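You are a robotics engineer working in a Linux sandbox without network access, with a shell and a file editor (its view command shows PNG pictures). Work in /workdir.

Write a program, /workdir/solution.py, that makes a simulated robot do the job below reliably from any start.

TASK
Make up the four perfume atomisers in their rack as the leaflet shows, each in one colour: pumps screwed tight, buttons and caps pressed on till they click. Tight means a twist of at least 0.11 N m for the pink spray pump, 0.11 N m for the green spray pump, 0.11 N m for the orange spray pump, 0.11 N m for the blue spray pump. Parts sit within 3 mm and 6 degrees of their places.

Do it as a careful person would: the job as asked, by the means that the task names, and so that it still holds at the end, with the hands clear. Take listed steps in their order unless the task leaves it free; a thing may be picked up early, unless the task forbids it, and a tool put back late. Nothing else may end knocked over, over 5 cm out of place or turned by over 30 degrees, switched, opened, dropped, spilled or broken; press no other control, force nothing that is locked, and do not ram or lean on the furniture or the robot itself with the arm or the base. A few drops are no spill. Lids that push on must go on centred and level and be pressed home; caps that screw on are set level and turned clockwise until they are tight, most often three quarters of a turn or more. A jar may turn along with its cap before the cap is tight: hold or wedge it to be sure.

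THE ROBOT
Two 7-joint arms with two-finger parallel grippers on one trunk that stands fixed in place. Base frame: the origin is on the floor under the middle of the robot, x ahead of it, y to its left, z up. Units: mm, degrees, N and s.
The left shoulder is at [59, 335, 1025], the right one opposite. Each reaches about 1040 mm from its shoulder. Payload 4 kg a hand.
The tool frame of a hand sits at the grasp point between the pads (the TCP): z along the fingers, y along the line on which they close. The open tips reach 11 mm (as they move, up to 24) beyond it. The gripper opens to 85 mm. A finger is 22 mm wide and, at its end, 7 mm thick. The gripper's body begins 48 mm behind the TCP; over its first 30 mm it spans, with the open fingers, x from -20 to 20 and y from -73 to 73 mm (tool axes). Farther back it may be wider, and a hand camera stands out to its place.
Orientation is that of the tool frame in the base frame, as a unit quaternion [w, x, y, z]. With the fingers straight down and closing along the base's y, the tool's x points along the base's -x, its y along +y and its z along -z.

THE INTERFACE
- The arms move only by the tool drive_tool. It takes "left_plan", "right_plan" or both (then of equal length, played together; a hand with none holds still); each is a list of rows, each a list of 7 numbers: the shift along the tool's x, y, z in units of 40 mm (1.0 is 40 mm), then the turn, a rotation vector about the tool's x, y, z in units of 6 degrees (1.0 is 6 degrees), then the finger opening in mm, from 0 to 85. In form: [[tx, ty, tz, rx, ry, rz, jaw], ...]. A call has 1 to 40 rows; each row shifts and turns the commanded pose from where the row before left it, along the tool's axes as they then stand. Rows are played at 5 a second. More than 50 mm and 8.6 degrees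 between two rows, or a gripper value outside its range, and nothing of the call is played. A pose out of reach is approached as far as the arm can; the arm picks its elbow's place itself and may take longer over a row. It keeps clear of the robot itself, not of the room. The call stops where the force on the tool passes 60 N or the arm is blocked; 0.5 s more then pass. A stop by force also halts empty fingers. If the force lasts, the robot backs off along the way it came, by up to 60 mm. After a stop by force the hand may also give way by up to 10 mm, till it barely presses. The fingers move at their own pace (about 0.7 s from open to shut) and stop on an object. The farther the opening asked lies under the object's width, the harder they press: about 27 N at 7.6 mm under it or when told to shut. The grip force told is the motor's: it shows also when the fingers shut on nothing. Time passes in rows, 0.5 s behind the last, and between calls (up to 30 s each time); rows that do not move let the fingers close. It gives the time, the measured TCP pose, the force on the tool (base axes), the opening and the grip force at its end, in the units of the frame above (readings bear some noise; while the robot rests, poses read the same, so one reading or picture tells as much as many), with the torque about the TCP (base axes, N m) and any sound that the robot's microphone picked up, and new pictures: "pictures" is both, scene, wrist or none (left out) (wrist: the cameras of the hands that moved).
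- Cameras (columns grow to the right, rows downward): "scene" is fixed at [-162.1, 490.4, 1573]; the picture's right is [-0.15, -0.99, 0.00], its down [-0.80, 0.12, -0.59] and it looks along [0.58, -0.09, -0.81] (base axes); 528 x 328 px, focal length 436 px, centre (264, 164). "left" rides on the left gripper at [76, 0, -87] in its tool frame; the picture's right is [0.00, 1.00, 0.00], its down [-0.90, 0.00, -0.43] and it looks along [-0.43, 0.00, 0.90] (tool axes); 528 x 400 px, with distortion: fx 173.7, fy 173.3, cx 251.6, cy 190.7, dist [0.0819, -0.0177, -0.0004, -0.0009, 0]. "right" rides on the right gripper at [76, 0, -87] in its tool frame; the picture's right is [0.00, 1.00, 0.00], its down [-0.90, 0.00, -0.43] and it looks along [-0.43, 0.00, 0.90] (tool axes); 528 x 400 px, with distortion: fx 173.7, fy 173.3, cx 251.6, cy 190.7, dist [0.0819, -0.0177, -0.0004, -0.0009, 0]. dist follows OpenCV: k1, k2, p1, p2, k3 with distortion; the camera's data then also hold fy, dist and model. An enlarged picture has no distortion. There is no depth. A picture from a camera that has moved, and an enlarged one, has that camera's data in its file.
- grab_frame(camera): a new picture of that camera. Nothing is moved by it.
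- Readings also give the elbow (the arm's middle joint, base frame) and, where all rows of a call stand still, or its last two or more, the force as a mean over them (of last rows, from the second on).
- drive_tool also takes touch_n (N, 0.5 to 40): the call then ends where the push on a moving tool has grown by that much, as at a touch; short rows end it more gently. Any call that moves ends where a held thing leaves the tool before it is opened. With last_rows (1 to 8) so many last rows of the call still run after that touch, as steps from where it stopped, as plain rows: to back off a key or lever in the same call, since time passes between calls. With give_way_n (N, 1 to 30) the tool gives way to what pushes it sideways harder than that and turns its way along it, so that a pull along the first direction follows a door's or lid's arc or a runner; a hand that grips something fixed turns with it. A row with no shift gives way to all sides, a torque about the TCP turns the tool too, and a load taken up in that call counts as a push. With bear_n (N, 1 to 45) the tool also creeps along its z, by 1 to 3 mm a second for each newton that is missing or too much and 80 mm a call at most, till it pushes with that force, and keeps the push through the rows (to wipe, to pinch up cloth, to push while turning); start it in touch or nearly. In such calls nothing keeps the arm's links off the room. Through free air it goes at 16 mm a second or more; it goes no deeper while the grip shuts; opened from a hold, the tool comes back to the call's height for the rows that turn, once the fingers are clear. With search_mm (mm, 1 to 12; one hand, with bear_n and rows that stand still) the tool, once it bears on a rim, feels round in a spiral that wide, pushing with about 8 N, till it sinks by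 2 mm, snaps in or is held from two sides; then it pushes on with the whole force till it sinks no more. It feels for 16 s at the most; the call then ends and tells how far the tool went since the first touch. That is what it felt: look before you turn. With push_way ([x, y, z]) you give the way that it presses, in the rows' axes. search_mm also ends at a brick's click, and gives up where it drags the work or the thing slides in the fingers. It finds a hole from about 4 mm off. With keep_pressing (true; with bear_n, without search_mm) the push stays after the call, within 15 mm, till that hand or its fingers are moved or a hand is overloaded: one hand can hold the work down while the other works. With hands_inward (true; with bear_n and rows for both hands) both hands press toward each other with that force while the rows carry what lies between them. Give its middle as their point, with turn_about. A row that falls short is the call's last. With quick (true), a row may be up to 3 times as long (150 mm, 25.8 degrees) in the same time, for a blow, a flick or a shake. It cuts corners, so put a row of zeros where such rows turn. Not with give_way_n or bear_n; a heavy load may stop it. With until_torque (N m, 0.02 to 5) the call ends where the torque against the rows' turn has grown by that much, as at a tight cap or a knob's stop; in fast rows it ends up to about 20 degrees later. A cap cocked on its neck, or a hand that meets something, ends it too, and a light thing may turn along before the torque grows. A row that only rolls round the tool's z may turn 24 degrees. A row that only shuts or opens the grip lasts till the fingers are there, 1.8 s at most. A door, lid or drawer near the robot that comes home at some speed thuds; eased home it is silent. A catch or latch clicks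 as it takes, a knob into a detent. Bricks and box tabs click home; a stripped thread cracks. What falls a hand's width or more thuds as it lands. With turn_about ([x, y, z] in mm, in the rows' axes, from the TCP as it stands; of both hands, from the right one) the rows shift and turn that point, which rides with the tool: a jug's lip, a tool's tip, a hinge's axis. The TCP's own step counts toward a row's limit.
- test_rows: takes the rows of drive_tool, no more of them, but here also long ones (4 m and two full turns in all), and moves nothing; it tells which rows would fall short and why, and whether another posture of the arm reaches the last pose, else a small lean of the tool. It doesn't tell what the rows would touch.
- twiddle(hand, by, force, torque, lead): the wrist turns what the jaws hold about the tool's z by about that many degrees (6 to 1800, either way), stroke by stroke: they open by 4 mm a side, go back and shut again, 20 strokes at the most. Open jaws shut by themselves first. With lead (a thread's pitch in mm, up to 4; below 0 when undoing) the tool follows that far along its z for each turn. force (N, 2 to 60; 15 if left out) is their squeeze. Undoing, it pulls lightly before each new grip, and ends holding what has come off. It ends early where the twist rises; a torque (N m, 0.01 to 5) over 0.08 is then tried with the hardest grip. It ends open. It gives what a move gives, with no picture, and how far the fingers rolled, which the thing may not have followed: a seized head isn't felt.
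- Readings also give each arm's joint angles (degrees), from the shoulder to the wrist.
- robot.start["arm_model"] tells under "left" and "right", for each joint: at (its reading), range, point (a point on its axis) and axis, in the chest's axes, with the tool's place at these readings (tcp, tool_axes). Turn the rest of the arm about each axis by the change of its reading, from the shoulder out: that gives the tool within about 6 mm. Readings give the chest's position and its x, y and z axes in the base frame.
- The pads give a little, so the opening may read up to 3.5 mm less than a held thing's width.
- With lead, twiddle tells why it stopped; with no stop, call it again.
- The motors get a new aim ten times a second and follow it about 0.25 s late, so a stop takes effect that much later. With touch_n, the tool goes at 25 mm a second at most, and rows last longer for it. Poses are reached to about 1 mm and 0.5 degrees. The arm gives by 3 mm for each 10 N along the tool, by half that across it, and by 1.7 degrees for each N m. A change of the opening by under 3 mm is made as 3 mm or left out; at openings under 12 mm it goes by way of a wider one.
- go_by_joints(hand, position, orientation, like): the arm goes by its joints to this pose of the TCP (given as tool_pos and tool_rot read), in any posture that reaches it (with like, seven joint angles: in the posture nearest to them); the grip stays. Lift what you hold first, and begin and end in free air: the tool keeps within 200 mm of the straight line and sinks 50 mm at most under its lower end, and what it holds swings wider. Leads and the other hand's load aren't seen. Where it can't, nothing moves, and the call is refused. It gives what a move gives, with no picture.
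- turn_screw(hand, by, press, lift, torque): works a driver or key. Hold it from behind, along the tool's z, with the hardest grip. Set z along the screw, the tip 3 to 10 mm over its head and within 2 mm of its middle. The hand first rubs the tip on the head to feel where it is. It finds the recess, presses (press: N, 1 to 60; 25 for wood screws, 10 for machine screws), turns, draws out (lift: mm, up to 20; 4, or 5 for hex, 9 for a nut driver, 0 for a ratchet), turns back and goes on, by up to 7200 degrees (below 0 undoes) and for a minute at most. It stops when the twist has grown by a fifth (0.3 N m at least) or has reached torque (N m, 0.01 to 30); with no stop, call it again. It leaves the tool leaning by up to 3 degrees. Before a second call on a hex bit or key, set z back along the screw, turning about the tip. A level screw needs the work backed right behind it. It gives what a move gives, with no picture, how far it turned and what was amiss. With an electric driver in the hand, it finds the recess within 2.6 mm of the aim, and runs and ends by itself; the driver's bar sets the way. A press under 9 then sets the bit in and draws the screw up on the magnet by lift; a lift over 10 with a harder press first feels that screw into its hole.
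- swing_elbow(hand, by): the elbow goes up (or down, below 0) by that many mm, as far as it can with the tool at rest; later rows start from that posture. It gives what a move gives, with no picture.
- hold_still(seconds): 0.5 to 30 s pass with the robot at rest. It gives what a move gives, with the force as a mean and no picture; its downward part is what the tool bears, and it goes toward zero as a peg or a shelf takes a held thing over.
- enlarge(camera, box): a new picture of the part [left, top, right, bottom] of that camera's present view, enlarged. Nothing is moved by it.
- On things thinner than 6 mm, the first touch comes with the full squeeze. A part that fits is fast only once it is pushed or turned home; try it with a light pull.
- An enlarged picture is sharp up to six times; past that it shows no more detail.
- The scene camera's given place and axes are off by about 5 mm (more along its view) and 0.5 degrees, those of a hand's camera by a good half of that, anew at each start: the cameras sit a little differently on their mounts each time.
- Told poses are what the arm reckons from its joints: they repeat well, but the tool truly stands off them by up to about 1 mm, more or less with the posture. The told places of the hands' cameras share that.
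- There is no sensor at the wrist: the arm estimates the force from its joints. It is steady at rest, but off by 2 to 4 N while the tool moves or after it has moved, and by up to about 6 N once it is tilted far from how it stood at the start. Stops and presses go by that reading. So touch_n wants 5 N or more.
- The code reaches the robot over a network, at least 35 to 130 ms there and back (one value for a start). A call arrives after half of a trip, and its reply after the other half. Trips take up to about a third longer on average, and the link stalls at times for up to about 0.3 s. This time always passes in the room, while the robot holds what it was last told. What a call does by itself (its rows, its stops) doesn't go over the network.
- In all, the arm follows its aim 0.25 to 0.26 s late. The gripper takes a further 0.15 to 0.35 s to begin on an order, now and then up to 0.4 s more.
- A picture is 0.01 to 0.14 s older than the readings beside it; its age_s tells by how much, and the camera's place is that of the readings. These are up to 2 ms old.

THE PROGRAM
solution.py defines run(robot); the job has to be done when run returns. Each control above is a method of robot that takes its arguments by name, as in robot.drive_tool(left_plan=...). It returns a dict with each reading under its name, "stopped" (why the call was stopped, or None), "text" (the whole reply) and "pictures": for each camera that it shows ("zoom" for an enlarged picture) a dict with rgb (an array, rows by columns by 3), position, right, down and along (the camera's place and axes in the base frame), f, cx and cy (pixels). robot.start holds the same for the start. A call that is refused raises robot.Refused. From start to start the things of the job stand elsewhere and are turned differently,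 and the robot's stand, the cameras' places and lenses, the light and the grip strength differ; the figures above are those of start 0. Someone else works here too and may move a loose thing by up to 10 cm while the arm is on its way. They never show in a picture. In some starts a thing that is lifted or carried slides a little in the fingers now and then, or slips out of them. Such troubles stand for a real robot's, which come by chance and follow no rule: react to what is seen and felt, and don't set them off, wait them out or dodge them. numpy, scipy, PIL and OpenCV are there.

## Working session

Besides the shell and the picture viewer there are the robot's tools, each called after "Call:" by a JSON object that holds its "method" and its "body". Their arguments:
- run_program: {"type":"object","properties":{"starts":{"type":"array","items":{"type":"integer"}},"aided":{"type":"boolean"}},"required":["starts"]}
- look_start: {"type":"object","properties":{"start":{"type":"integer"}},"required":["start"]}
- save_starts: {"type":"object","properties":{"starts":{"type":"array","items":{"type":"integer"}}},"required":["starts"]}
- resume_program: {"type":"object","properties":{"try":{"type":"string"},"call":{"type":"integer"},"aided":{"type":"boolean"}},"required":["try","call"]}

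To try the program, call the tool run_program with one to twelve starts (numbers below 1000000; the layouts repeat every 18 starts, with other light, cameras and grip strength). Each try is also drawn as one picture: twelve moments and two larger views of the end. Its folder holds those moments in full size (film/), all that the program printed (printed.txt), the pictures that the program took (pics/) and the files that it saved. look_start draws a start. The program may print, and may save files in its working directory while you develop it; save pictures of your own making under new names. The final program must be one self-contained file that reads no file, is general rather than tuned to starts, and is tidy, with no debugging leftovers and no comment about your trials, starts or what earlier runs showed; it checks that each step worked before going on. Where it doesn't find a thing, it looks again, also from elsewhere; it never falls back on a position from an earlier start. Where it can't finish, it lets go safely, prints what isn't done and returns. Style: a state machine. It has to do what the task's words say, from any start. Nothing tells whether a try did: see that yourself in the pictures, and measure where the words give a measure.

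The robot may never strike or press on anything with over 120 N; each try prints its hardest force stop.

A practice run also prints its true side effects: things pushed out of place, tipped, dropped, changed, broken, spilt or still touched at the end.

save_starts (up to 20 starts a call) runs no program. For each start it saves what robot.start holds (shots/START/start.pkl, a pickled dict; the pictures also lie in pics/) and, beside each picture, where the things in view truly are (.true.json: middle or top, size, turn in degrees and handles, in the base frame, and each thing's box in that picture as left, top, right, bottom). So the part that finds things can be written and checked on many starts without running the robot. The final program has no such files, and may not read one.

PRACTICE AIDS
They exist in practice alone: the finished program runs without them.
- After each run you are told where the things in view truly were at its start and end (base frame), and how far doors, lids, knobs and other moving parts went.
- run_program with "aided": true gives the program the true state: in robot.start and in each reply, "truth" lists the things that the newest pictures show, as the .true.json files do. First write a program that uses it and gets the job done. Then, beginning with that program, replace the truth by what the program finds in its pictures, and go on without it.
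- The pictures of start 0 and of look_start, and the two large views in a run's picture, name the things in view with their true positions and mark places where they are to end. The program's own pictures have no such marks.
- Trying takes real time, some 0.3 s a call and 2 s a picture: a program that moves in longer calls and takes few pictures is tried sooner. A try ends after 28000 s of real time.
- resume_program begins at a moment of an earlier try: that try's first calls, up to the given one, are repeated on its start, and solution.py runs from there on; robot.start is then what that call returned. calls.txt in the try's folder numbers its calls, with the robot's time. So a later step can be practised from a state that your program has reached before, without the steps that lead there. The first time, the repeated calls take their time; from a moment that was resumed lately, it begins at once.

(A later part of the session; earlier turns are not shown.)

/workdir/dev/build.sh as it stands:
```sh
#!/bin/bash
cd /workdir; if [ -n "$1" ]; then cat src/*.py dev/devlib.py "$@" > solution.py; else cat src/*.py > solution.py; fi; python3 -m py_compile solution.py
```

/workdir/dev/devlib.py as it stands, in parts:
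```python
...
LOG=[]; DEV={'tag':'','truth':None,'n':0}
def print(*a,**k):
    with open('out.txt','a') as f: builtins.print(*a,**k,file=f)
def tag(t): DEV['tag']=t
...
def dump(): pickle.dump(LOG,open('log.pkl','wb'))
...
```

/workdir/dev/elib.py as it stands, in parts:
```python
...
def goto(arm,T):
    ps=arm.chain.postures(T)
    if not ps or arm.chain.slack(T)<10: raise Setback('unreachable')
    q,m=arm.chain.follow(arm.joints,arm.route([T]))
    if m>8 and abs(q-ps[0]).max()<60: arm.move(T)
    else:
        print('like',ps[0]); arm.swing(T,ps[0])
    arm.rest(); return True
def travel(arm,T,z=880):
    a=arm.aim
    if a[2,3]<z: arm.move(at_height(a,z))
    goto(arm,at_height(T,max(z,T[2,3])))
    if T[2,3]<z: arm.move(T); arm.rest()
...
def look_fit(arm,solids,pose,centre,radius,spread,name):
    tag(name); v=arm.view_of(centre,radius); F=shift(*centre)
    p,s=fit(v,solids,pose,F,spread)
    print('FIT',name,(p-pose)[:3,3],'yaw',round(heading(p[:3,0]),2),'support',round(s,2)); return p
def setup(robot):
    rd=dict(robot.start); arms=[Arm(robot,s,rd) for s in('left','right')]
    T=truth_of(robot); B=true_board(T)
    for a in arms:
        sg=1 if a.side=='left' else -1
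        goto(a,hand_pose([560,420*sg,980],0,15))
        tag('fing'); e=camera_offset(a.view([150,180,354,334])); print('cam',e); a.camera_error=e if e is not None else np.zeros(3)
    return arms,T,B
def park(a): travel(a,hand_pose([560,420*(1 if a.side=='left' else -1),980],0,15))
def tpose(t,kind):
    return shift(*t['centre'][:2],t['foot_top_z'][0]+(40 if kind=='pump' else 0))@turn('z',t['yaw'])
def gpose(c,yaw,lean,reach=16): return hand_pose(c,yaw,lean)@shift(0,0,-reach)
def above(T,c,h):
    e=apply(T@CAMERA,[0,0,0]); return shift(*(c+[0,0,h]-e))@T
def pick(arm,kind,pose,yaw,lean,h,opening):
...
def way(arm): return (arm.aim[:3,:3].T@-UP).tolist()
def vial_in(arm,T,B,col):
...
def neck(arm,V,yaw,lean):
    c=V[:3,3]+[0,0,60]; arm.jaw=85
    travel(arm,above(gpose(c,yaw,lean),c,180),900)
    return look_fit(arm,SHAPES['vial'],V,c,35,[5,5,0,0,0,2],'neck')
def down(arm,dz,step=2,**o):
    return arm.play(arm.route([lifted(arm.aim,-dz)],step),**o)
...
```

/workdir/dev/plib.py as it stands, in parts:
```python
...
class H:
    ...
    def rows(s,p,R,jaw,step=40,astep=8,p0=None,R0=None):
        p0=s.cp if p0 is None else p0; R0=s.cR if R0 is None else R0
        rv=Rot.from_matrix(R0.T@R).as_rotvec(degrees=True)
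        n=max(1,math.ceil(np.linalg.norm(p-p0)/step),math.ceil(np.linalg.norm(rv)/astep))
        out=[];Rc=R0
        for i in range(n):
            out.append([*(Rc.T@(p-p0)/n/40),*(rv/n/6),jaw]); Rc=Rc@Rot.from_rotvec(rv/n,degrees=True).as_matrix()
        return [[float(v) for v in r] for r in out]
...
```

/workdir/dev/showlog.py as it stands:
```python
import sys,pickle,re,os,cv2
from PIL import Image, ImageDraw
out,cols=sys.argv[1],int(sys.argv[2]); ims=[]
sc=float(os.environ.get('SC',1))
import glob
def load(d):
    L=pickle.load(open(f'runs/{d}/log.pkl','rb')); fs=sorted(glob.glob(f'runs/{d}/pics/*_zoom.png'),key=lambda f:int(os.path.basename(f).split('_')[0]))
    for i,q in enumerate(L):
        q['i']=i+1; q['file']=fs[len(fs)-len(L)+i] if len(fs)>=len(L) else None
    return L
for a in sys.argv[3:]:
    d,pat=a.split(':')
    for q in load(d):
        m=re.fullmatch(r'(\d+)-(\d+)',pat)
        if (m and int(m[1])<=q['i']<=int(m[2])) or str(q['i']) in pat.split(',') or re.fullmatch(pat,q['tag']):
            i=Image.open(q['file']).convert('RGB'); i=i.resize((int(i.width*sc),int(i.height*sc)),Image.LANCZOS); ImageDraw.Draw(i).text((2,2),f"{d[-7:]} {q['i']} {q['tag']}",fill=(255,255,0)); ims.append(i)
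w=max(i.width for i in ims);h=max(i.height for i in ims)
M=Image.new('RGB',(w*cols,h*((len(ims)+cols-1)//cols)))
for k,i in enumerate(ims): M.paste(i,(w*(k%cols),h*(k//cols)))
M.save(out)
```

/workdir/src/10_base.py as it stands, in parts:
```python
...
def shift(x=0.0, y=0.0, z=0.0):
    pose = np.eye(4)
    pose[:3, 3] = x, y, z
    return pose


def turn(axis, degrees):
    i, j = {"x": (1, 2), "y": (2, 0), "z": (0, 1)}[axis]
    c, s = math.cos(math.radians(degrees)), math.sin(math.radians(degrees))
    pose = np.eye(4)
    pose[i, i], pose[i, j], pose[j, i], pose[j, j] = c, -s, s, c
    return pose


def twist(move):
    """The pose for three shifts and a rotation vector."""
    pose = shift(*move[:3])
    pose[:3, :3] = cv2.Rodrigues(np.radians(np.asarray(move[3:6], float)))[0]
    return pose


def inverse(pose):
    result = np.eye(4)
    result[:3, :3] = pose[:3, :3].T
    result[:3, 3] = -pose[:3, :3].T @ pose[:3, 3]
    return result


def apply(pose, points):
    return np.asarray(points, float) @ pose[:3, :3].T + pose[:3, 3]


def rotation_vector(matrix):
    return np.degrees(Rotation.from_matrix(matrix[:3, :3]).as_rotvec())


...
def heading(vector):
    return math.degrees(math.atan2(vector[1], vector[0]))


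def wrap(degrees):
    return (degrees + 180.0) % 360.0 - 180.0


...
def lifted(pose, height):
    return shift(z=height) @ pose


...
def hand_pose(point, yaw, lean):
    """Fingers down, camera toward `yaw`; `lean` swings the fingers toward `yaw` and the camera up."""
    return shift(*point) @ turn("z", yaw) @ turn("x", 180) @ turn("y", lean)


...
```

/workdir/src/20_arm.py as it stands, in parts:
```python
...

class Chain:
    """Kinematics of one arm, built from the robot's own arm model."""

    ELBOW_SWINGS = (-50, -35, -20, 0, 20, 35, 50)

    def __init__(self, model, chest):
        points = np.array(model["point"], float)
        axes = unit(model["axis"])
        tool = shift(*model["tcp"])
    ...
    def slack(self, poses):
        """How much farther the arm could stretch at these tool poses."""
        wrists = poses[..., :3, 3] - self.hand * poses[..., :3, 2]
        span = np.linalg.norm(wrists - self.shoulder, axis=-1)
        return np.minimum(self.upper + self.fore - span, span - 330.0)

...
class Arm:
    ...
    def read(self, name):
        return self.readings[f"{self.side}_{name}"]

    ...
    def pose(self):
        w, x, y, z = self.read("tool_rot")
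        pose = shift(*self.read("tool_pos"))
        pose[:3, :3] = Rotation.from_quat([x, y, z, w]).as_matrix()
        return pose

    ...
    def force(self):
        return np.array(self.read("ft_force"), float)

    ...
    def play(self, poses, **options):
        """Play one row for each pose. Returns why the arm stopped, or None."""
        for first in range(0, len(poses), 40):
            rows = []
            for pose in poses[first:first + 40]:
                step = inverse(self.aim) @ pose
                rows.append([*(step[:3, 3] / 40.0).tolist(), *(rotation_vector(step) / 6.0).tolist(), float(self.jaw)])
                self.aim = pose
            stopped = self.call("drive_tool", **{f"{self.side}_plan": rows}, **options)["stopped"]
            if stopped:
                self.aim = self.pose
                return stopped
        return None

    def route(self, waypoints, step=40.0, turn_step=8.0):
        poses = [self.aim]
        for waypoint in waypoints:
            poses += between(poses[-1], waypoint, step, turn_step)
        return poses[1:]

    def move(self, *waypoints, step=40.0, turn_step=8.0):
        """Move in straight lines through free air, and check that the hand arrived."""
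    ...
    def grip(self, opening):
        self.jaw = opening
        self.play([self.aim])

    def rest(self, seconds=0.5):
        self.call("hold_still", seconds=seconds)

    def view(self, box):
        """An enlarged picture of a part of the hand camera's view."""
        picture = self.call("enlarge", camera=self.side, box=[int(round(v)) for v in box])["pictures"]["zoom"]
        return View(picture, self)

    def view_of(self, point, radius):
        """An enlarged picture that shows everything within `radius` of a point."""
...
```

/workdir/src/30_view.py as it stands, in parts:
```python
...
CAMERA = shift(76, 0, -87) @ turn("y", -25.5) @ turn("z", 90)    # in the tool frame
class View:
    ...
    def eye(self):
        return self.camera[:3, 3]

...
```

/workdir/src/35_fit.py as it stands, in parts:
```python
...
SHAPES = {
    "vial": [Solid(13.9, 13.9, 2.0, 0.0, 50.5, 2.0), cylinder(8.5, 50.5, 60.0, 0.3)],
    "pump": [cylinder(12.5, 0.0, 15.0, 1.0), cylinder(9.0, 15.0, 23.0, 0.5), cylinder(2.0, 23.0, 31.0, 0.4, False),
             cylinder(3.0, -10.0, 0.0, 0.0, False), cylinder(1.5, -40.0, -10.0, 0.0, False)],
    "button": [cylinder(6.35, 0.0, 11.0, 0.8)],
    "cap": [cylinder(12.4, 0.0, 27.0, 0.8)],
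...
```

Call:
{"method": "run_program", "body": {"starts": [2]}}

```text
start 2: the program ran to its end; ended at 143 s after 30 calls; force stops 0; side effects: none; picture: runs/012_start2/film.png
truly, at the start (base frame, mm): pink perfume vial middle [681.0, 224.0, 788.0], turned 176.0 degrees; green perfume vial middle [627.0, 84.0, 788.0], turned -96.0 degrees; orange perfume vial middle [576.0, 209.0, 788.0], turned 141.0 degrees; blue perfume vial middle [758.0, 164.0, 788.0], turned 170.0 degrees; pink spray pump middle [706.0, -283.0, 798.0], turned -90.0 degrees; pink spray button middle [550.0, 2.0, 763.0], turned -145.0 degrees; pink atomiser cap middle [548.0, -210.0, 771.0], turned 46.0 degrees; green spray pump middle [706.0, -393.0, 798.0], turned -90.0 degrees; green spray button middle [747.0, 218.0, 763.0], turned -179.0 degrees; green atomiser cap middle [609.0, -300.0, 771.0], turned -47.0 degrees; orange spray pump middle [706.0, -228.0, 798.0], turned -90.0 degrees; orange spray button middle [586.0, 122.0, 763.0], turned -112.0 degrees; orange atomiser cap middle [538.0, -306.0, 771.0], turned -17.0 degrees; blue spray pump middle [706.0, -338.0, 798.0], turned -90.0 degrees; blue spray button middle [617.0, -44.0, 763.0], turned -106.0 degrees; blue atomiser cap middle [798.0, -293.0, 771.0], turned 168.0 degrees
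truly, at the end (base frame, mm): pink perfume vial middle [681.0, 224.0, 788.0], turned 176.0 degrees; green perfume vial middle [627.0, 84.0, 788.0], turned -96.0 degrees; orange perfume vial middle [576.0, 209.0, 788.0], turned 141.0 degrees; blue perfume vial middle [758.0, 164.0, 788.0], turned 170.0 degrees; pink spray pump middle [706.0, -283.0, 798.0], turned -90.0 degrees; pink spray button middle [550.0, 2.0, 763.0], turned -145.0 degrees; pink atomiser cap middle [548.0, -210.0, 771.0], turned 46.0 degrees; green spray pump middle [706.0, -393.0, 798.0], turned -90.0 degrees; green spray button middle [747.0, 218.0, 763.0], turned -179.0 degrees; green atomiser cap middle [609.0, -300.0, 771.0], turned -47.0 degrees; orange spray pump middle [706.0, -228.0, 798.0], turned -90.0 degrees; orange spray button middle [586.0, 122.0, 763.0], turned -112.0 degrees; orange atomiser cap middle [538.0, -306.0, 771.0], turned -17.0 degrees; blue spray pump middle [706.0, -338.0, 798.0], turned -90.0 degrees; blue spray button middle [617.0, -44.0, 763.0], turned -106.0 degrees; blue atomiser cap middle [798.0, -293.0, 771.0], turned 168.0 degrees
0 0.04 1.6 [-0.1 -0.   0.1] [0. 0. 0.]
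0 0.06 2.4 [3.6  0.31 0.01] [0. 0. 0.]
0 0.14 5.6 [ 4.8  -0.18 -0.29] [0. 0. 0.]
0 0.26 10.4 [11.4  -0.06  0.32] [0. 0. 0.]
0 0.37 14.8 [16.5   0.67 -0.26] [0. 0. 0.]
2 0.04 1.6 [0. 0. 0.] [0. 0. 0.]
2 0.14 5.6 [-0.01 -0.42  4.1 ] [0. 0. 0.]
5 0.04 1.6 [ 0.  -0.1 -0. ] [-0.   -0.    1.49]
5 0.06 2.4 [ 0.   0.1 -0.1] [-0.   -0.    2.52]
5 0.14 5.6 [ 0.09 -0.11  0.1 ] [-0.01 -0.01  5.51]
5 0.26 10.4 [ 0.2  -0.03  0.4 ] [-0.02 -0.13 10.86]
5 0.37 14.8 [-0.3   0.64 -0.6 ] [ 0.22 -0.07 14.4 ]
4 0.04 1.6 [-0.28 -0.05  0.  ] [-0.21  1.63 -0.  ]
4 0.14 5.6 [ 0.27 -0.67 -0.09] [0.18 5.59 0.08]
```

```bash
cd /workdir && python3 - <<'E'
s=open('src/20_arm.py').read()
s=s.replace('''                rows.append([*(step[:3, 3] / 40.0).tolist(), *(rotation_vector(step) / 6.0).tolist(), float(self.jaw)])
                self.aim = pose
''','''                move = np.r_[step[:3, 3].round(1), rotation_vector(step).round(2)]    # the controller's resolution
                rows.append([*(move / ROW_UNITS).tolist(), float(self.jaw)])
                self.aim = self.aim @ twist(move)
''').replace('''class Chain:''','''ROW_UNITS = np.array([40.0, 40.0, 40.0, 6.0, 6.0, 6.0])


class Chain:''')
open('src/20_arm.py','w').write(s)
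E
cat > dev/e5.py <<'E'
def about(P,deg,dz=0): return shift(*P)@turn('z',deg)@shift(*-P)@shift(z=dz)
def tr(name):
    t=[t for t in DEV['truth'] if t['name']==name]; return (t[0]['centre'],t[0]['yaw'],t[0]['tilt'],t[0]['foot_top_z']) if t else None
def run(robot):
    try:
        (L,R),T,B=setup(robot)
        cols=['pink','green','orange','blue']
        col=min(cols,key=lambda c:abs(wrap(T[c+' perfume vial']['yaw']+90))); print(col)
        def see(a,n,k):
            tag(n); a.view([150,120,354,274]); print('TRUTH',n,tr(col+k),'e',(a.pose-a.aim)[:3,3],a.force,a.read('ft_torque'))
        V=vial_in(L,T,B,col); park(L)
        lean=12; yaw=20
        V=neck(R,V,yaw,lean)
        held=pick(R,'pump',tpose(T[col+' spray pump'],'pump'),0,lean,10.5,45)
        R.move(lifted(R.aim,20),step=5); R.move(lifted(R.aim,50))
        H=V@shift(z=60)@turn('z',90+yaw)@turn('z',-90-heading(V[:3,0])-90)@inverse(held)
        H=V@shift(z=60)@turn('z',yaw)@inverse(held)
        travel(R,lifted(H,48),900)
        R.play(R.route([lifted(H,2)],4),touch_n=6); R.rest(); see(R,'down',' spray pump')
        if abs(V[1,3]+18)<8:
            R.play([R.aim]*5,bear_n=6,search_mm=2,push_way=way(R)); R.aim=R.pose; see(R,'search',' spray pump')
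        else:
            down(R,15,1,touch_n=6); R.rest(); see(R,'touch',' spray pump')
            R.grip(34); R.rest(); see(R,'open',' spray pump')
        P=(R.aim@held)[:3,3]; A=lifted(shift(*(P-V[:3,3])[:2])@H,-4); turned=0; tight=0
        for k in range(20):
            Z=lifted(A,-min(turned/180,5.5))
            R.grip(34); R.play([about(P,a)@Z for a in np.linspace(wrap(heading(R.aim[:3,1])-heading(A[:3,1])),45,13)]); R.rest(); R.grip(0); S=R.aim
            s=R.play([about(P,-d,-d/180 if turned<1000 else 0)@S for d in np.arange(6,90.1,6)],until_torque=0.3); d=wrap(heading(S[:3,1])-heading(R.pose[:3,1])); turned+=d
            see(R,f'stroke {k} {bool(s)} {d:.0f} {turned:.0f} g{R.gap}',' spray pump')
            tight+=bool(s)
            if tight>=3: break
        R.grip(34); R.play([about(P,a)@Z for a in np.linspace(wrap(heading(R.aim[:3,1])-heading(A[:3,1])),45,13)]); R.rest(); R.grip(0); S=R.aim
        R.play([about(P,-d)@S for d in np.arange(6,90.1,6)]); see(R,'overturn',' spray pump')
        R.grip(45); R.move(lifted(R.aim,50)); park(R)
        PP=shift(*V[:3,3])@shift(z=50.5)
        for arm,kind,nm,h,z0 in((L,'button',' spray button',9,31),(R,'cap',' atomiser cap',19,35)):
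            c=PP[:3,3]+[0,0,23]; yaw=-20 if arm is L else 20
            arm.jaw=85; travel(arm,above(gpose(c,yaw,20),c,180),900)
            Q=look_fit(arm,SHAPES['pump'][:3],PP,c,30,[5,5,0,0,0,0],'pumptop')
            t=T[col+nm]; po=tpose(t,kind); po[:3,:3]=np.eye(3)
            held=pick(arm,kind,po,0,20,h+1.5,40)
            H=Q@shift(z=z0)@turn('z',yaw)@inverse(held)
            travel(arm,lifted(H,3),900); see(arm,'hover',nm)
            for dz in range(2,-40,-2):
                s=arm.play([lifted(H,dz)]); see(arm,f'{kind} {dz} {s}',nm)
                if s or arm.force[2]>35 or (arm.pose-arm.aim)[2,3]>12: break
            arm.move(arm.pose); arm.grip(45); arm.move(lifted(arm.aim,50)); see(arm,'after',nm); park(arm)
    except Exception: builtins.print(traceback.format_exc())
    dump()
E
dev/build.sh dev/elib.py dev/e5.py
```

```text
(no output)
```

Call:
{"method": "run_program", "body": {"starts": [2,16], "aided": true}}

```text
start 2: the program ran to its end; ended at 360 s after 261 calls; force stops 0; side effects: none; picture: runs/013_start2/film.png
truly, at the start (base frame, mm): pink perfume vial middle [681.0, 224.0, 788.0], turned 176.0 degrees; green perfume vial middle [627.0, 84.0, 788.0], turned -96.0 degrees; orange perfume vial middle [576.0, 209.0, 788.0], turned 141.0 degrees; blue perfume vial middle [758.0, 164.0, 788.0], turned 170.0 degrees; pink spray pump middle [706.0, -283.0, 798.0], turned -90.0 degrees; pink spray button middle [550.0, 2.0, 763.0], turned -145.0 degrees; pink atomiser cap middle [548.0, -210.0, 771.0], turned 46.0 degrees; green spray pump middle [706.0, -393.0, 798.0], turned -90.0 degrees; green spray button middle [747.0, 218.0, 763.0], turned -179.0 degrees; green atomiser cap middle [609.0,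 -300.0, 771.0], turned -47.0 degrees; orange spray pump middle [706.0, -228.0, 798.0], turned -90.0 degrees; orange spray button middle [586.0, 122.0, 763.0], turned -112.0 degrees; orange atomiser cap middle [538.0, -306.0, 771.0], turned -17.0 degrees; blue spray pump middle [706.0, -338.0, 798.0], turned -90.0 degrees; blue spray button middle [617.0, -44.0, 763.0], turned -106.0 degrees; blue atomiser cap middle [798.0, -293.0, 771.0], turned 168.0 degrees
truly, at the end (base frame, mm): pink perfume vial middle [681.0, 224.0, 788.0], turned 176.0 degrees; green perfume vial middle [725.0, -19.0, 798.0], turned -91.0 degrees; orange perfume vial middle [576.0, 209.0, 788.0], turned 141.0 degrees; blue perfume vial middle [758.0, 164.0, 788.0], turned 168.0 degrees; pink spray pump middle [706.0, -283.0, 798.0], turned -90.0 degrees; pink spray button middle [550.0, 2.0, 763.0], turned -145.0 degrees; pink atomiser cap middle [548.0, -210.0, 771.0], turned 46.0 degrees; green spray pump middle [725.0, -19.0, 814.0], turned -71.0 degrees; green spray button middle [725.0, -19.0, 849.0], turned 163.0 degrees; green atomiser cap middle [725.0, -19.0, 848.0], turned -26.0 degrees; orange spray pump middle [706.0, -228.0, 798.0], turned -90.0 degrees; orange spray button middle [586.0, 122.0, 763.0], turned -112.0 degrees; orange atomiser cap middle [538.0, -306.0, 771.0], turned -17.0 degrees; blue spray pump middle [706.0, -338.0, 798.0], turned -90.0 degrees; blue spray button middle [617.0, -44.0, 763.0], turned -106.0 degrees; blue atomiser cap middle [798.0, -293.0, 771.0], turned 168.0 degrees

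start 16: the program ran to its end; ended at 255 s after 239 calls; force stops 0; side effects: none; picture: runs/013_start16/film.png
truly, at the start (base frame, mm): pink perfume vial middle [551.0, 192.0, 788.0], turned 101.0 degrees; green perfume vial middle [805.0, 57.0, 788.0], turned -92.0 degrees; orange perfume vial middle [754.0, 186.0, 788.0], turned -166.0 degrees; blue perfume vial middle [589.0, 120.0, 788.0], turned -129.0 degrees; pink spray pump middle [706.0, -333.0, 798.0], turned -90.0 degrees; pink spray button middle [559.0, 77.0, 763.0], turned 151.0 degrees; pink atomiser cap middle [637.0, -215.0, 771.0], turned 29.0 degrees; green spray pump middle [706.0, -443.0, 798.0], turned -90.0 degrees; green spray button middle [770.0, 146.0, 763.0], turned 141.0 degrees; green atomiser cap middle [641.0, 12.0, 771.0], turned 156.0 degrees; orange spray pump middle [706.0, -278.0, 798.0], turned -90.0 degrees; orange spray button middle [624.0, -28.0, 763.0], turned 102.0 degrees; orange atomiser cap middle [550.0, -187.0, 771.0], turned 148.0 degrees; blue spray pump middle [706.0, -388.0, 798.0], turned -90.0 degrees; blue spray button middle [576.0, 242.0, 763.0], turned 177.0 degrees; blue atomiser cap middle [588.0, -142.0, 771.0], turned 13.0 degrees
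truly, at the end (base frame, mm): pink perfume vial middle [551.0, 192.0, 788.0], turned 101.0 degrees; green perfume vial middle [724.0, -69.0, 798.0], turned -90.0 degrees; orange perfume vial middle [754.0, 167.0, 772.0], turned 180.0 degrees; blue perfume vial middle [589.0, 120.0, 788.0], turned -129.0 degrees; pink spray pump middle [706.0, -333.0, 798.0], turned -90.0 degrees; pink spray button middle [559.0, 77.0, 763.0], turned 150.0 degrees; pink atomiser cap middle [637.0, -215.0, 771.0], turned 29.0 degrees; green spray pump middle [825.0, -13.0, 778.0], turned -106.0 degrees; green atomiser cap middle [808.0, -56.0, 770.0], turned -3.0 degrees; orange spray pump middle [706.0, -278.0, 798.0], turned -90.0 degrees; orange spray button middle [624.0, -28.0, 763.0], turned 102.0 degrees; orange atomiser cap middle [550.0, -187.0, 771.0], turned 148.0 degrees; blue spray pump middle [706.0, -388.0, 798.0], turned -90.0 degrees; blue spray button middle [576.0, 242.0, 763.0], turned 177.0 degrees; blue atomiser cap middle [588.0, -142.0, 771.0], turned 13.0 degrees; purple pyjama shorts middle [840.0, 486.0, 773.0], its own corners (two of the hem, then the upper outer ends) [[794.0, 496.0, 741.0], [803.0, 367.0, 741.0], [907.0, 368.0, 746.0], [933.0, 516.0, 742.0]], the middle of its top edge [860.0, 410.0, 741.0], 18% lying open
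```

```bash
cd /workdir && grep -E "^(TRUTH|FIT)" runs/013_start2/out.txt | sed -E 's/\.0([],])/\1/g; s/stopped in row.*hand\)/STOP/' | cut -c1-190; grep -ho "\['[^]]*\]" runs/013_start*/out.txt | grep -v "tool went\|as was asked"| sed -E 's/row [0-9]+//' | cut -c1-250 | sort | uniq -c; grep -E "^(TRUTH|FIT|SEARCH)" runs/013_start16/out.txt | sed -E 's/\.0([],])/\1/g' | cut -c1-190 | head -10
```

```text
FIT rack [ 1.66 -0.05  2.88] yaw -89.82 support 0.95
FIT vial [ 1.6  -0.01  0.  ] yaw -96.25 support 0.9
FIT neck [-0.02  1.36  0.  ] yaw -90.38 support 0.58
FIT pump [1.22 1.68 0.  ] yaw -90.0 support 0.72
TRUTH down ([723, -17, 826], -70, 1, [790, 862]) e [ 0.37 -0.04  0.15] [-0.7 -0.7 -0.2] [0.17, -0.18, 0.04]
TRUTH search ([722, -19, 820], -69, 1, [784, 856]) e [0. 0. 0.] [-0.3  0.4  6.5] [0, -0.28, -0.13]
TRUTH stroke 0 False 90 90 g24.4 ([722, -19, 820], -160, 2, [784, 856]) e [-1.39  0.89 -5.55] [2.  3.5 1.1] [0.03, -0.1, -0.22]
TRUTH stroke 1 False 90 180 g24.4 ([722, -19, 819], 111, 2, [783, 855]) e [-1.59  0.35 -5.37] [-0.4  3.1  2.3] [0.51, -0.16, -0.29]
TRUTH stroke 2 False 90 270 g24.4 ([722, -19, 818], 20, 2, [783, 854]) e [-1.81  0.51 -5.09] [-0.6  0.   2.1] [0.54, -0.48, -0.07]
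TRUTH stroke 3 False 90 359 g24.9 ([723, -19, 818], -63, 1, [782, 854]) e [-2.12  1.74 -4.41] [-1.6  1.7  3.8] [0.19, -0.27, -0.06]
TRUTH stroke 4 False 90 449 g24.9 ([723, -19, 817], -150, 1, [782, 853]) e [-1.67  1.29 -4.13] [0.8 0.8 2.8] [0.35, -0.19, -0.1]
TRUTH stroke 5 True 35 484 g24.9 ([723, -18, 817], 177, 0, [782, 853]) e [0. 0. 0.] [ 1.  -0.3  3. ] [0.24, -0.12, 0.03]
TRUTH stroke 6 False 90 574 g24.9 ([723, -19, 817], 87, 0, [781, 852]) e [ 0.32  0.24 -0.31] [-1.   0.8  0.2] [0.09, -0.32, -0.17]
TRUTH stroke 7 False 90 664 g24.9 ([723, -19, 816], -3, 0, [781, 852]) e [0.1  0.69 0.25] [0.8 0.3 0.2] [0.29, -0.34, -0.11]
TRUTH stroke 8 False 90 754 g24.9 ([723, -19, 816], -93, 1, [780, 851]) e [0.55 0.59 0.01] [1.5 1.9 1.8] [-0.01, -0.09, -0.05]
TRUTH stroke 9 False 90 844 g24.9 ([723, -19, 815], 178, 0, [780, 851]) e [0.3  0.34 0.4 ] [1.  1.3 0.2] [0.16, -0.15, -0.22]
TRUTH stroke 10 False 90 934 g24.9 ([723, -19, 815], 88, 0, [779, 850]) e [0.7  0.06 0.28] [2.  0.6 3.4] [0.25, -0.15, -0.3]
TRUTH stroke 11 False 90 1024 g24.9 ([723, -19, 814], -2, 1, [779, 850]) e [0.24 0.31 0.24] [0.9 0.1 0.1] [0.21, -0.31, -0.19]
TRUTH stroke 12 True 58 1082 g24.9 ([723, -19, 814], -59, 0, [778, 849]) e [0. 0. 0.] [-0.7 -1.   1.4] [0.27, -0.21, -0.25]
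TRUTH stroke 13 True 16 1098 g24.9 ([723, -19, 814], -60, 0, [778, 849]) e [0. 0. 0.] [ 1.2 -1.1  1.5] [0.32, 0, 0.03]
TRUTH overturn ([724, -19, 814], -73, 1, [778, 849]) e [-0.03  1.02 -0.1 ] [0.1 1.3 0.6] [0.3, -0.05, 0.08]
FIT pumptop [ 1.34 -2.06  0.  ] yaw -0.0 support 0.8
FIT button [1.53 0.05 0.  ] yaw -0.0 support 0.99
TRUTH hover ([724, -17, 858], 162, 0, [853, 864]) e [0.06 0.93 0.4 ] [ 1.   0.2 -0.6] [-0.15, 0.05, -0.1]
TRUTH button 2 None ([724, -17, 857], 162, 0, [851, 862]) e [0.02 1.   0.09] [ 0.6  0.4 -0.4] [-0.09, 0.02, -0.19]
TRUTH button 0 None ([725, -18, 855], 162, 0, [849, 860]) e [ 0.52  0.3  -0.29] [1.  0.6 0.1] [-0.27, 0.04, -0.09]
TRUTH button -2 None ([725, -18, 854], 162, 0, [848, 859]) e [ 0.62 -0.    1.24] [0.3 0.5 1.6] [-0.34, -0.01, -0.03]
TRUTH button -4 None ([724, -18, 850], 162, 0, [845, 856]) e [ 0.33  0.33 -0.27] [0.  0.3 1.2] [-0.22, 0.05, 0.02]
TRUTH button -6 None ([725, -18, 850], 162, 0, [844, 855]) e [ 0.47 -0.19  0.96] [-0.2  0.1  2.1] [-0.23, 0.05, -0.08]
TRUTH button -8 None ([725, -18, 850], 162, 0, [844, 855]) e [ 0.57 -0.49  2.78] [-0.6  0.6  5.1] [-0.3, 0.09, 0.01]
TRUTH button -10 None ([725, -18, 850], 162, 0, [844, 855]) e [ 0.57 -0.49  4.71] [-0.7  0.5  6.2] [-0.27, 0.01, 0.03]
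TRUTH button -12 None ([725, -19, 849], 162, 0, [843, 854]) e [ 0.57 -0.69  5.93] [-2.   0.8  8.1] [-0.25, 0.09, -0.04]
TRUTH button -14 None ([725, -19, 849], 162, 0, [843, 854]) e [ 0.4  -0.91  7.66] [-1.6  1.1  8.4] [-0.17, 0.13, -0.04]
TRUTH button -16 None ([725, -19, 849], 162, 0, [843, 854]) e [ 0.51 -1.01  9.69] [-2.2  1.5 10.3] [-0.15, 0.13, -0.03]
TRUTH button -18 None ([725, -19, 849], 162, 0, [843, 854]) e [ 1.11 -1.31 11.91] [-2.8  1.5 13.3] [-0.14, 0.19, -0.03]
TRUTH button -20 None ([725, -19, 849], 162, 0, [843, 854]) e [ 1.31 -1.41 13.94] [-3.1  1.9 15.4] [-0.21, 0.18, -0.09]
TRUTH after ([724, -19, 849], 162, 0, [843, 854]) e [ 0.12  0.59 -0.08] [0.9 0.1 0.3] [0.06, 0.18, -0.14]
FIT pumptop [-1.56 -0.51  0.  ] yaw 0.0 support 0.28
FIT cap [0.85 1.55 0.  ] yaw -0.0 support 0.61
TRUTH hover ([722, -18, 870], -26, 0, [856, 883]) e [ 0.47 -0.2  -0.4 ] [ 0.1 -1.4 -0.2] [0.14, -0.07, -0.11]
TRUTH cap 2 None ([722, -18, 868], -26, 0, [855, 882]) e [ 0.65 -0.01 -0.65] [ 0.5 -1.8 -0.1] [0.2, 0.02, -0.05]
TRUTH cap 0 None ([722, -18, 867], -26, 0, [853, 880]) e [ 0.66 -0.31  0.27] [ 0.7 -1.2 -0.1] [0.15, 0.05, -0.04]
TRUTH cap -2 None ([722, -17, 864], -26, 0, [851, 878]) e [ 0.37 -0.1  -0.  ] [ 1.  -1.4  0.1] [0.16, 0.07, -0.03]
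TRUTH cap -4 None ([722, -17, 863], -26, 0, [849, 877]) e [0.38 0.   0.02] [ 0.4 -2.1 -0.1] [0.26, 0.02, 0.01]
TRUTH cap -6 None ([722, -17, 861], -26, 0, [847, 874]) e [ 0.29 -0.19 -0.45] [-0.3 -1.4 -0.1] [0.17, -0.11, -0.02]
TRUTH cap -8 None ([722, -17, 858], -26, 0, [845, 872]) e [ 0.34 -0.01 -0.66] [-0.6 -0.9 -0.9] [0.2, -0.13, -0.1]
TRUTH cap -10 None ([722, -17, 857], -26, 0, [843, 870]) e [ 0.25 -0.11 -0.33] [ 0.2 -0.8 -1. ] [0.12, -0.06, -0.11]
TRUTH cap -12 None ([722, -17, 855], -26, 0, [841, 868]) e [ 0.56  0.1  -0.41] [-0.4 -0.5  0.1] [0.14, -0.09, -0.13]
TRUTH cap -14 None ([722, -17, 855], -26, 0, [841, 868]) e [0.67 0.2  1.52] [-0.8 -0.7  2. ] [0.13, -0.1, -0.14]
TRUTH cap -16 None ([722, -17, 855], -26, 0, [841, 868]) e [0.48 0.11 3.44] [-0.2 -0.7  3.6] [0.17, -0.12, -0.12]
TRUTH cap -18 None ([723, -17, 854], -26, 0, [841, 868]) e [1.12 0.42 5.37] [-1.6 -1.4  5.8] [0.07, -0.14, -0.14]
TRUTH cap -20 None ([723, -17, 854], -26, 0, [841, 868]) e [1.24 0.39 7.26] [-1.9 -1.3  7.8] [0.06, -0.15, -0.15]
TRUTH cap -22 None ([723, -17, 854], -26, 0, [841, 868]) e [1.45 0.5  9.19] [-2.  -1.3  8.5] [0.05, -0.16, -0.15]
TRUTH cap -24 None ([723, -17, 854], -26, 1, [841, 868]) e [ 1.56  0.6  11.01] [-2.  -1.3  9.8] [0.09, -0.22, -0.1]
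TRUTH cap -26 None ([724, -17, 854], -26, 1, [840, 868]) e [ 2.07  0.51 12.84] [-2.6 -1.7 11.8] [0.06, -0.21, -0.1]
TRUTH after ([725, -19, 848], -26, 0, [835, 862]) e [-0.33 -0.    0.2 ] [-0.3 -0.4  0.4] [-0.09, 0.06, -0.3]
      1 ['heard: snap']
      1 ['stopped in  (right hand): the held thing left the tool; the commanded pose is now the measured one']
      6 ['stopped in  (right hand): the torque grew by the amount asked; the commanded pose is now the measured one']
      1 ['stops so far: 1', 'stopped in  (left hand): the arm was blocked (hand on something outside); the commanded pose is now the measured one']
     82 ['stops so far: 1']
FIT rack [ 0.39 -0.99  1.78] yaw -90.03 support 0.93
FIT vial [ 0.37 -1.08 -0.  ] yaw -91.67 support 0.99
SEARCH [ -0.84   0.09 -20.08]
FIT neck [-1.03  1.4   0.  ] yaw -89.31 support 0.41
FIT pump [-0.76 -2.26 -0.  ] yaw -90.0 support 0.97
TRUTH down ([723, -64, 863], -69, 1, [828, 899]) e [0.  0.1 0. ] [-1.1  0.2  0.9] [-0.02, -0.17, -0.25]
TRUTH touch ([723, -64, 863], -69, 1, [828, 899]) e [0.  0.1 0. ] [-0.2  0.4  0.9] [-0.05, -0.13, -0.2]
TRUTH open ([723, -68, 863], -69, 5, [827, 900]) e [-0.8 -0.5  0.2] [ 0.7 -0.3 -0.2] [0.04, 0, -0.21]
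TRUTH stroke 0 True 3 3 g16.0 ([823, -15, 770], -76, 90, [754, 787]) e [0. 0. 0.] [ 0.1  1.  -1.4] [-0.26, -0.05, -0.21]
TRUTH stroke 1 True 5 8 g0.0 ([823, -15, 770], -76, 90, [754, 787]) e [0. 0. 0.] [0.4 0.1 3.8] [-0.25, 0.06, -0.23]
```

View /workdir/runs/013_start16/film.png

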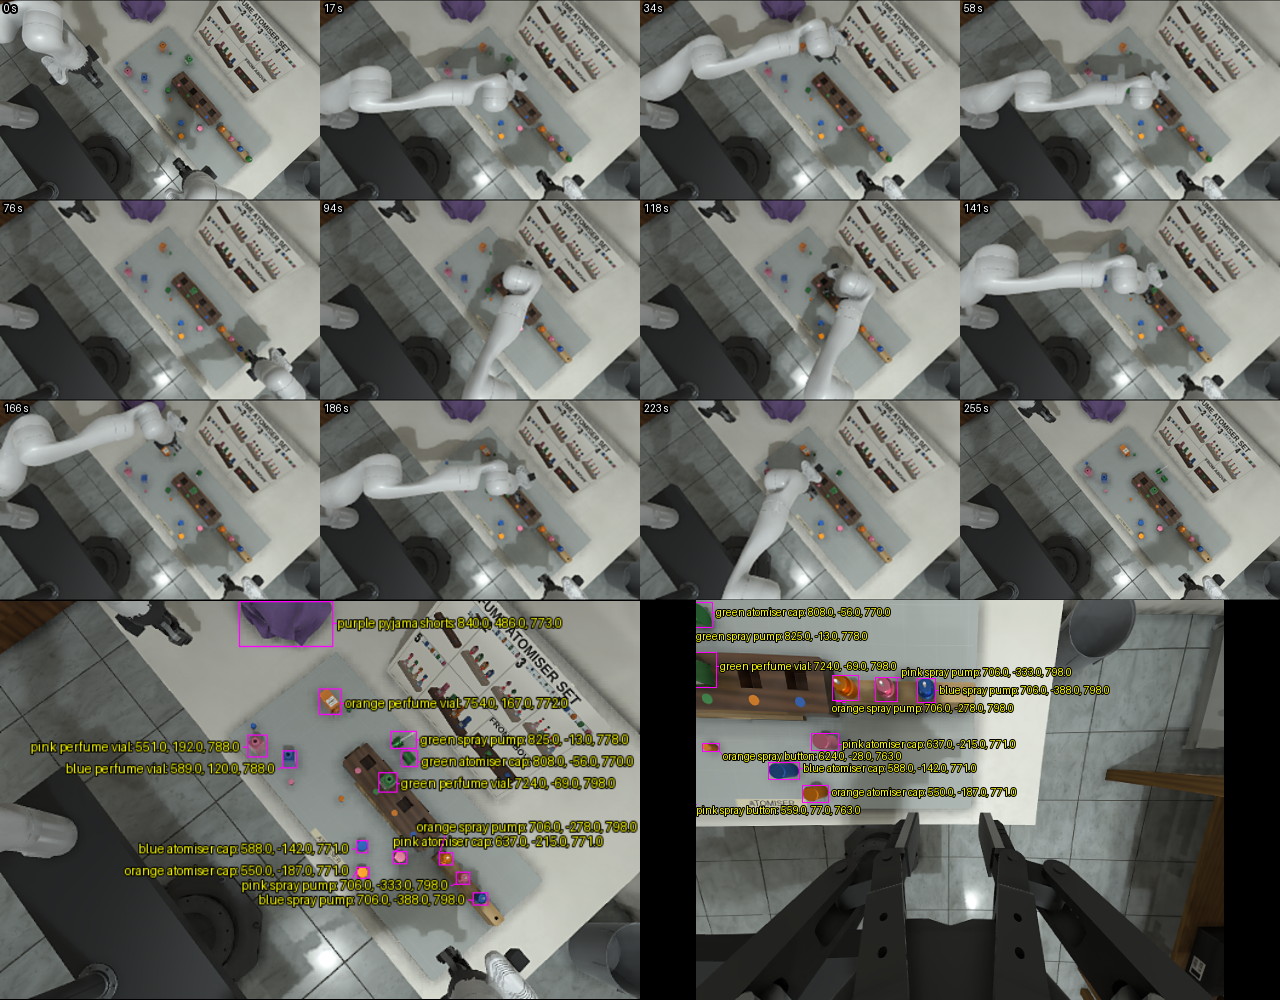

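```bash
cd /workdir && grep -B3 -A1 "heard" runs/013_start2/out.txt | cut -c1-200; python3 - <<'E'
import pickle
for d in ('013_start2','013_start16','011_start11','010_start16'):
    L=pickle.load(open(f'runs/{d}/log.pkl','rb')); print(d,[(i+1,q['tag']) for i,q in enumerate(L) if q['tag'] in('neck','pumptop','after','cap','button','fing')])
E
SC=0.75 python3 dev/showlog.py dev/a.png 4 '013_start2:neck|pumptop|after|hover|fing' '013_start16:neck' '011_start11:neck'
```

```text
  #188 drive l n1 t=303.1 p [722.1 -17.  871. ] e [ 0.57 -0.49  4.71] F [-0.7  0.5  6.2] T [-0.27  0.01  0.03] g 12.9 32.8 q [ 28  55  -2  55   5  50 -11]  
  #189 pic36 button -10 None
TRUTH button -10 None ([725.0, -18.0, 850.0], 162.0, 0, [844.0, 855.0]) e [ 0.57 -0.49  4.71] [-0.7  0.5  6.2] [-0.27, 0.01, 0.03]
  #190 drive l n1 t=304.0 p [722.1 -17.2 870.2] e [ 0.57 -0.69  5.93] F [-2.   0.8  8.1] T [-0.25  0.09 -0.04] g 12.9 32.5 q [ 28  55  -2  55   5  50 -11]  ['heard: snap']
  #191 pic37 button -12 None
013_start2 [(1, 'fing'), (2, 'fing'), (6, 'neck'), (26, 'pumptop'), (27, 'button'), (42, 'after'), (43, 'pumptop'), (44, 'cap'), (62, 'after')]
013_start16 [(1, 'fing'), (2, 'fing'), (6, 'neck'), (16, 'pumptop'), (17, 'button'), (41, 'after'), (42, 'pumptop'), (43, 'cap'), (67, 'after')]
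011_start11 [(1, 'fing'), (2, 'fing'), (6, 'neck')]
010_start16 [(1, 'fing'), (2, 'fing'), (6, 'neck')]
```

View /workdir/dev/a.png

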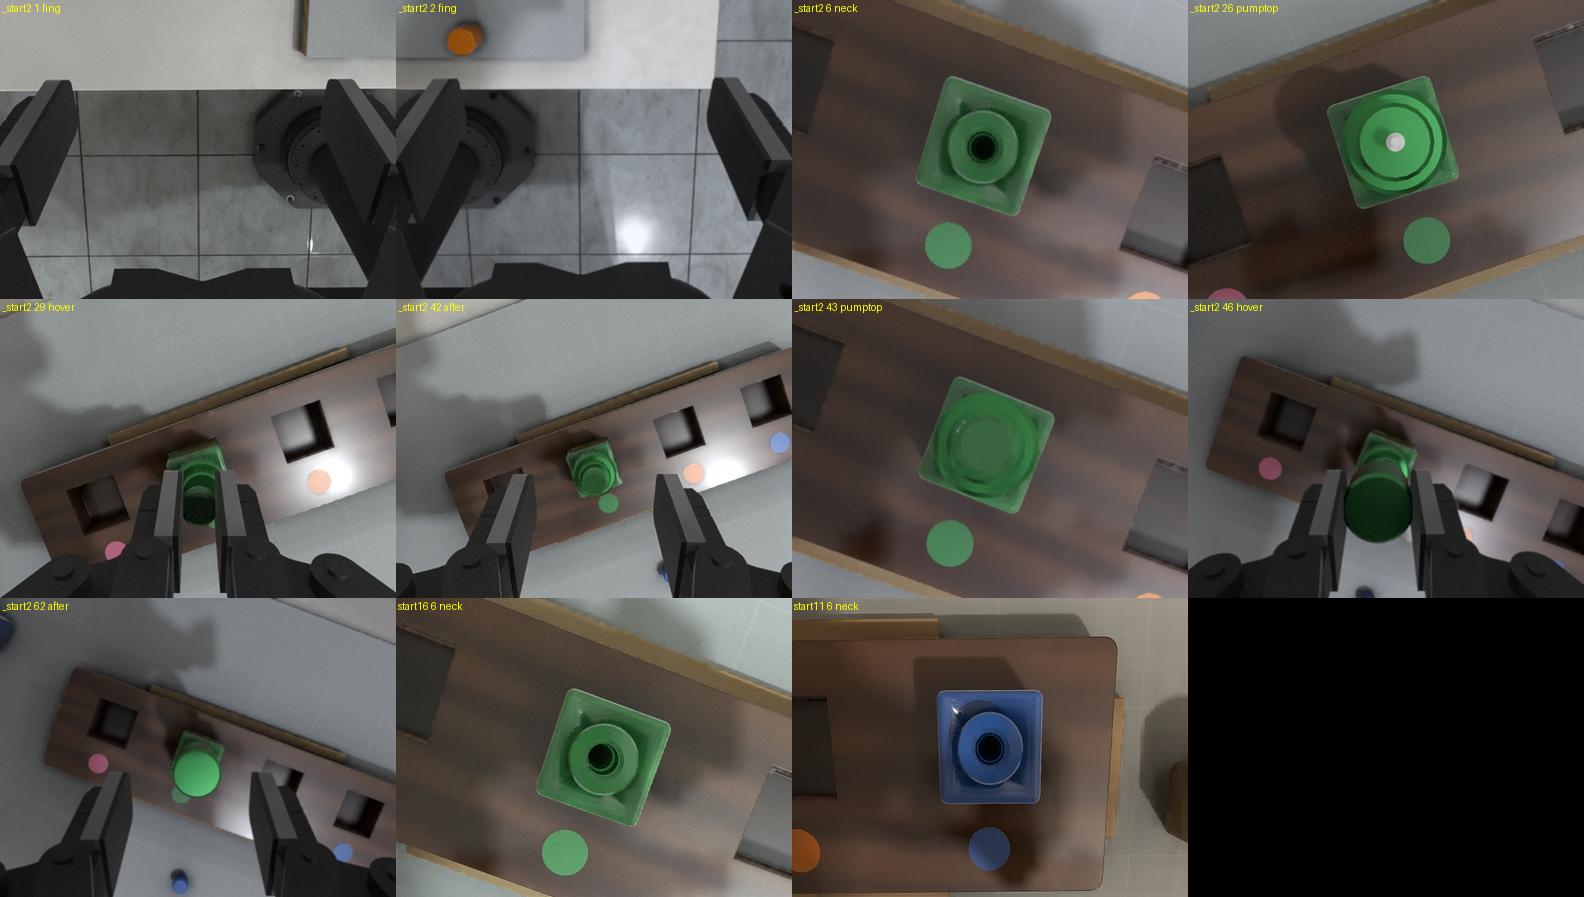

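```bash
cd /workdir && cat > dev/e6.py <<'E'
def run(robot):
    try:
        (L,R),T,B=setup(robot)
        for n,t in T.items():
            if t['tilt'] and 'board' not in n:
                P=np.array(t['centre']); a=L if P[1]>0 else R; az=heading(P-a.chain.shoulder)
                travel(a,above(gpose(P,az,20),P,180),900); tag(n); a.view_of(P,25)
                if t['tilt']==90:
                    for d in (0,90,180,270):
                        e=P+(turn('z',t['yaw']+d)@[110,0,160,0])[:3]
                        for lean in (20,35,50,5):
                            G=gpose(P,az,lean); V=shift(*(e-apply(G@CAMERA,[0,0,0])))@G
                            loc=apply(inverse(V@CAMERA),P)
                            if a.chain.slack(V)>15 and loc[1]/loc[2]<0.1 and loc[1]/loc[2]>-.9: travel(a,V,880); tag(n+str(d)); a.view_of(P,20); break
                park(a)
        if abs(heading(B[:3,1]))<5:
            P=apply(B,[0,260,130])
            travel(R,hand_pose(apply(B,[0,20,110]),0,65),900)
            tag('leaf'); R.view([0,0,528,400])
            for x in (-130,0,130):
                for z in (190,90): tag('leaf'); R.view_of(apply(B,[x,210+z*.3,z]),65)
            travel(R,hand_pose(apply(B,[280,20,130]),30,55),900); tag('leafside'); R.view([0,0,528,400]);R.view_of(P,250)
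            goto(R,hand_pose([560,-130,1000],0,0))
            goto(L,hand_pose([520,200,1030],-90,70))
            for jaw in (85,30):
                R.grip(jaw); tag(f'hand{jaw}'); L.view_of(apply(R.pose,[20,0,-90]),140); LOG[-1]['other']=R.pose
            for yaw in (90,-45):
                R.move(hand_pose([560,-130,1000],yaw,0)); R.rest(); tag(f'hand{yaw}'); L.view_of(apply(R.pose,[20,0,-90]),140); LOG[-1]['other']=R.pose
                L.view_of(apply(R.pose,[0,0,-230]),160); LOG[-1]['other']=R.pose
    except Exception: builtins.print(traceback.format_exc())
    dump()
E
dev/build.sh dev/elib.py dev/e6.py
```

```text
(no output)
```

Call:
{"method": "run_program", "body": {"starts": [8,9], "aided": true}}

```text
start 8: the program ran to its end; ended at 105 s after 74 calls; force stops 0; side effects: none; picture: runs/014_start8/film.png
truly, at the start (base frame, mm): pink perfume vial middle [685.0, 265.0, 788.0], turned -145.0 degrees; green perfume vial middle [589.0, 245.0, 788.0], turned 62.0 degrees; orange perfume vial middle [795.0, 94.0, 788.0], turned 71.0 degrees; blue perfume vial middle [749.0, 277.0, 788.0], turned 8.0 degrees; pink spray pump middle [706.0, -283.0, 798.0], turned -90.0 degrees; pink spray button middle [675.0, 172.0, 763.0], turned 37.0 degrees; pink atomiser cap middle [562.0, -178.0, 771.0], turned 120.0 degrees; green spray pump middle [706.0, -393.0, 798.0], turned -90.0 degrees; green spray button middle [542.0, -100.0, 763.0], turned -6.0 degrees; green atomiser cap middle [759.0, -471.0, 753.0], turned -144.0 degrees; orange spray pump middle [706.0, -228.0, 798.0], turned -90.0 degrees; orange spray button middle [686.0, 359.0, 746.0], turned 98.0 degrees; orange atomiser cap middle [644.0, -175.0, 771.0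], turned -83.0 degrees; blue spray pump middle [706.0, -338.0, 798.0], turned -90.0 degrees; blue spray button middle [804.0, 314.0, 763.0], turned 173.0 degrees; blue atomiser cap middle [638.0, -90.0, 771.0], turned 2.0 degrees
truly, at the end (base frame, mm): pink perfume vial middle [685.0, 265.0, 788.0], turned -145.0 degrees; green perfume vial middle [589.0, 245.0, 788.0], turned 62.0 degrees; orange perfume vial middle [795.0, 94.0, 788.0], turned 71.0 degrees; blue perfume vial middle [749.0, 277.0, 788.0], turned 8.0 degrees; pink spray pump middle [706.0, -283.0, 798.0], turned -90.0 degrees; pink spray button middle [675.0, 172.0, 763.0], turned 37.0 degrees; pink atomiser cap middle [562.0, -178.0, 771.0], turned 120.0 degrees; green spray pump middle [706.0, -393.0, 798.0], turned -90.0 degrees; green spray button middle [542.0, -100.0, 763.0], turned -6.0 degrees; green atomiser cap middle [759.0, -471.0, 753.0], turned -144.0 degrees; orange spray pump middle [706.0, -228.0, 798.0], turned -90.0 degrees; orange spray button middle [686.0, 359.0, 746.0], turned 98.0 degrees; orange atomiser cap middle [644.0, -175.0, 771.0], turned -83.0 degrees; blue spray pump middle [706.0, -338.0, 798.0], turned -90.0 degrees; blue spray button middle [804.0, 314.0, 763.0], turned 173.0 degrees; blue atomiser cap middle [638.0, -90.0, 771.0], turned 2.0 degrees

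start 9: the program ran to its end; ended at 21 s after 11 calls; force stops 0; side effects: at orange vial is still touched; picture: runs/014_start9/film.png
truly, at the start (base frame, mm): pink perfume vial middle [408.0, 429.0, 788.0], turned -27.0 degrees; green perfume vial middle [359.0, 539.0, 788.0], turned -155.0 degrees; orange perfume vial middle [353.0, 719.0, 788.0], turned 26.0 degrees; blue perfume vial middle [297.0, 632.0, 788.0], turned -152.0 degrees; pink spray pump middle [699.0, 299.0, 798.0], turned -45.0 degrees; pink spray button middle [395.0, 570.0, 763.0], turned -132.0 degrees; pink atomiser cap middle [752.0, 366.0, 771.0], turned -2.0 degrees; green spray pump middle [777.0, 221.0, 798.0], turned -45.0 degrees; green spray button middle [414.0, 478.0, 763.0], turned -145.0 degrees; green atomiser cap middle [821.0, 252.0, 771.0], turned -163.0 degrees; orange spray pump middle [661.0, 338.0, 798.0], turned -45.0 degrees; orange spray button middle [327.0, 782.0, 746.0], turned 48.0 degrees; orange atomiser cap middle [767.0, 298.0, 771.0], turned -155.0 degrees; blue spray pump middle [738.0, 260.0, 798.0], turned -45.0 degrees; blue spray button middle [397.0, 651.0, 763.0], turned -51.0 degrees; blue atomiser cap middle [485.0, 331.0, 771.0], turned 103.0 degrees
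truly, at the end (base frame, mm): pink perfume vial middle [408.0, 429.0, 788.0], turned -27.0 degrees; green perfume vial middle [359.0, 539.0, 788.0], turned -155.0 degrees; orange perfume vial middle [353.0, 719.0, 788.0], turned 26.0 degrees; blue perfume vial middle [297.0, 632.0, 788.0], turned -152.0 degrees; pink spray pump middle [699.0, 299.0, 798.0], turned -45.0 degrees; pink spray button middle [395.0, 570.0, 763.0], turned -132.0 degrees; pink atomiser cap middle [752.0, 366.0, 771.0], turned -2.0 degrees; green spray pump middle [777.0, 221.0, 798.0], turned -45.0 degrees; green spray button middle [414.0, 478.0, 763.0], turned -145.0 degrees; green atomiser cap middle [821.0, 252.0, 771.0], turned -163.0 degrees; orange spray pump middle [661.0, 338.0, 798.0], turned -45.0 degrees; orange spray button middle [327.0, 782.0, 746.0], turned 48.0 degrees; orange atomiser cap middle [767.0, 298.0, 771.0], turned -155.0 degrees; blue spray pump middle [738.0, 260.0, 798.0], turned -45.0 degrees; blue spray button middle [397.0, 651.0, 763.0], turned -51.0 degrees; blue atomiser cap middle [485.0, 331.0, 771.0], turned 103.0 degrees
Traceback (most recent call last):
  File "solution.py", line 664, in run
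    travel(a,above(gpose(P,az,20),P,180),900); tag(n); a.view_of(P,25)
    ~~~~~~^^^^^^^^^^^^^^^^^^^^^^^^^^^^^^^^^^^
  File "solution.py", line 601, in travel
    if T[2,3]<z: arm.move(T); arm.rest()
                 ~~~~~~~~^^^
  File "solution.py", line 270, in move
    raise Setback(f"the {self.side} arm fell short")
<run_path>.Setback: the left arm fell short
```

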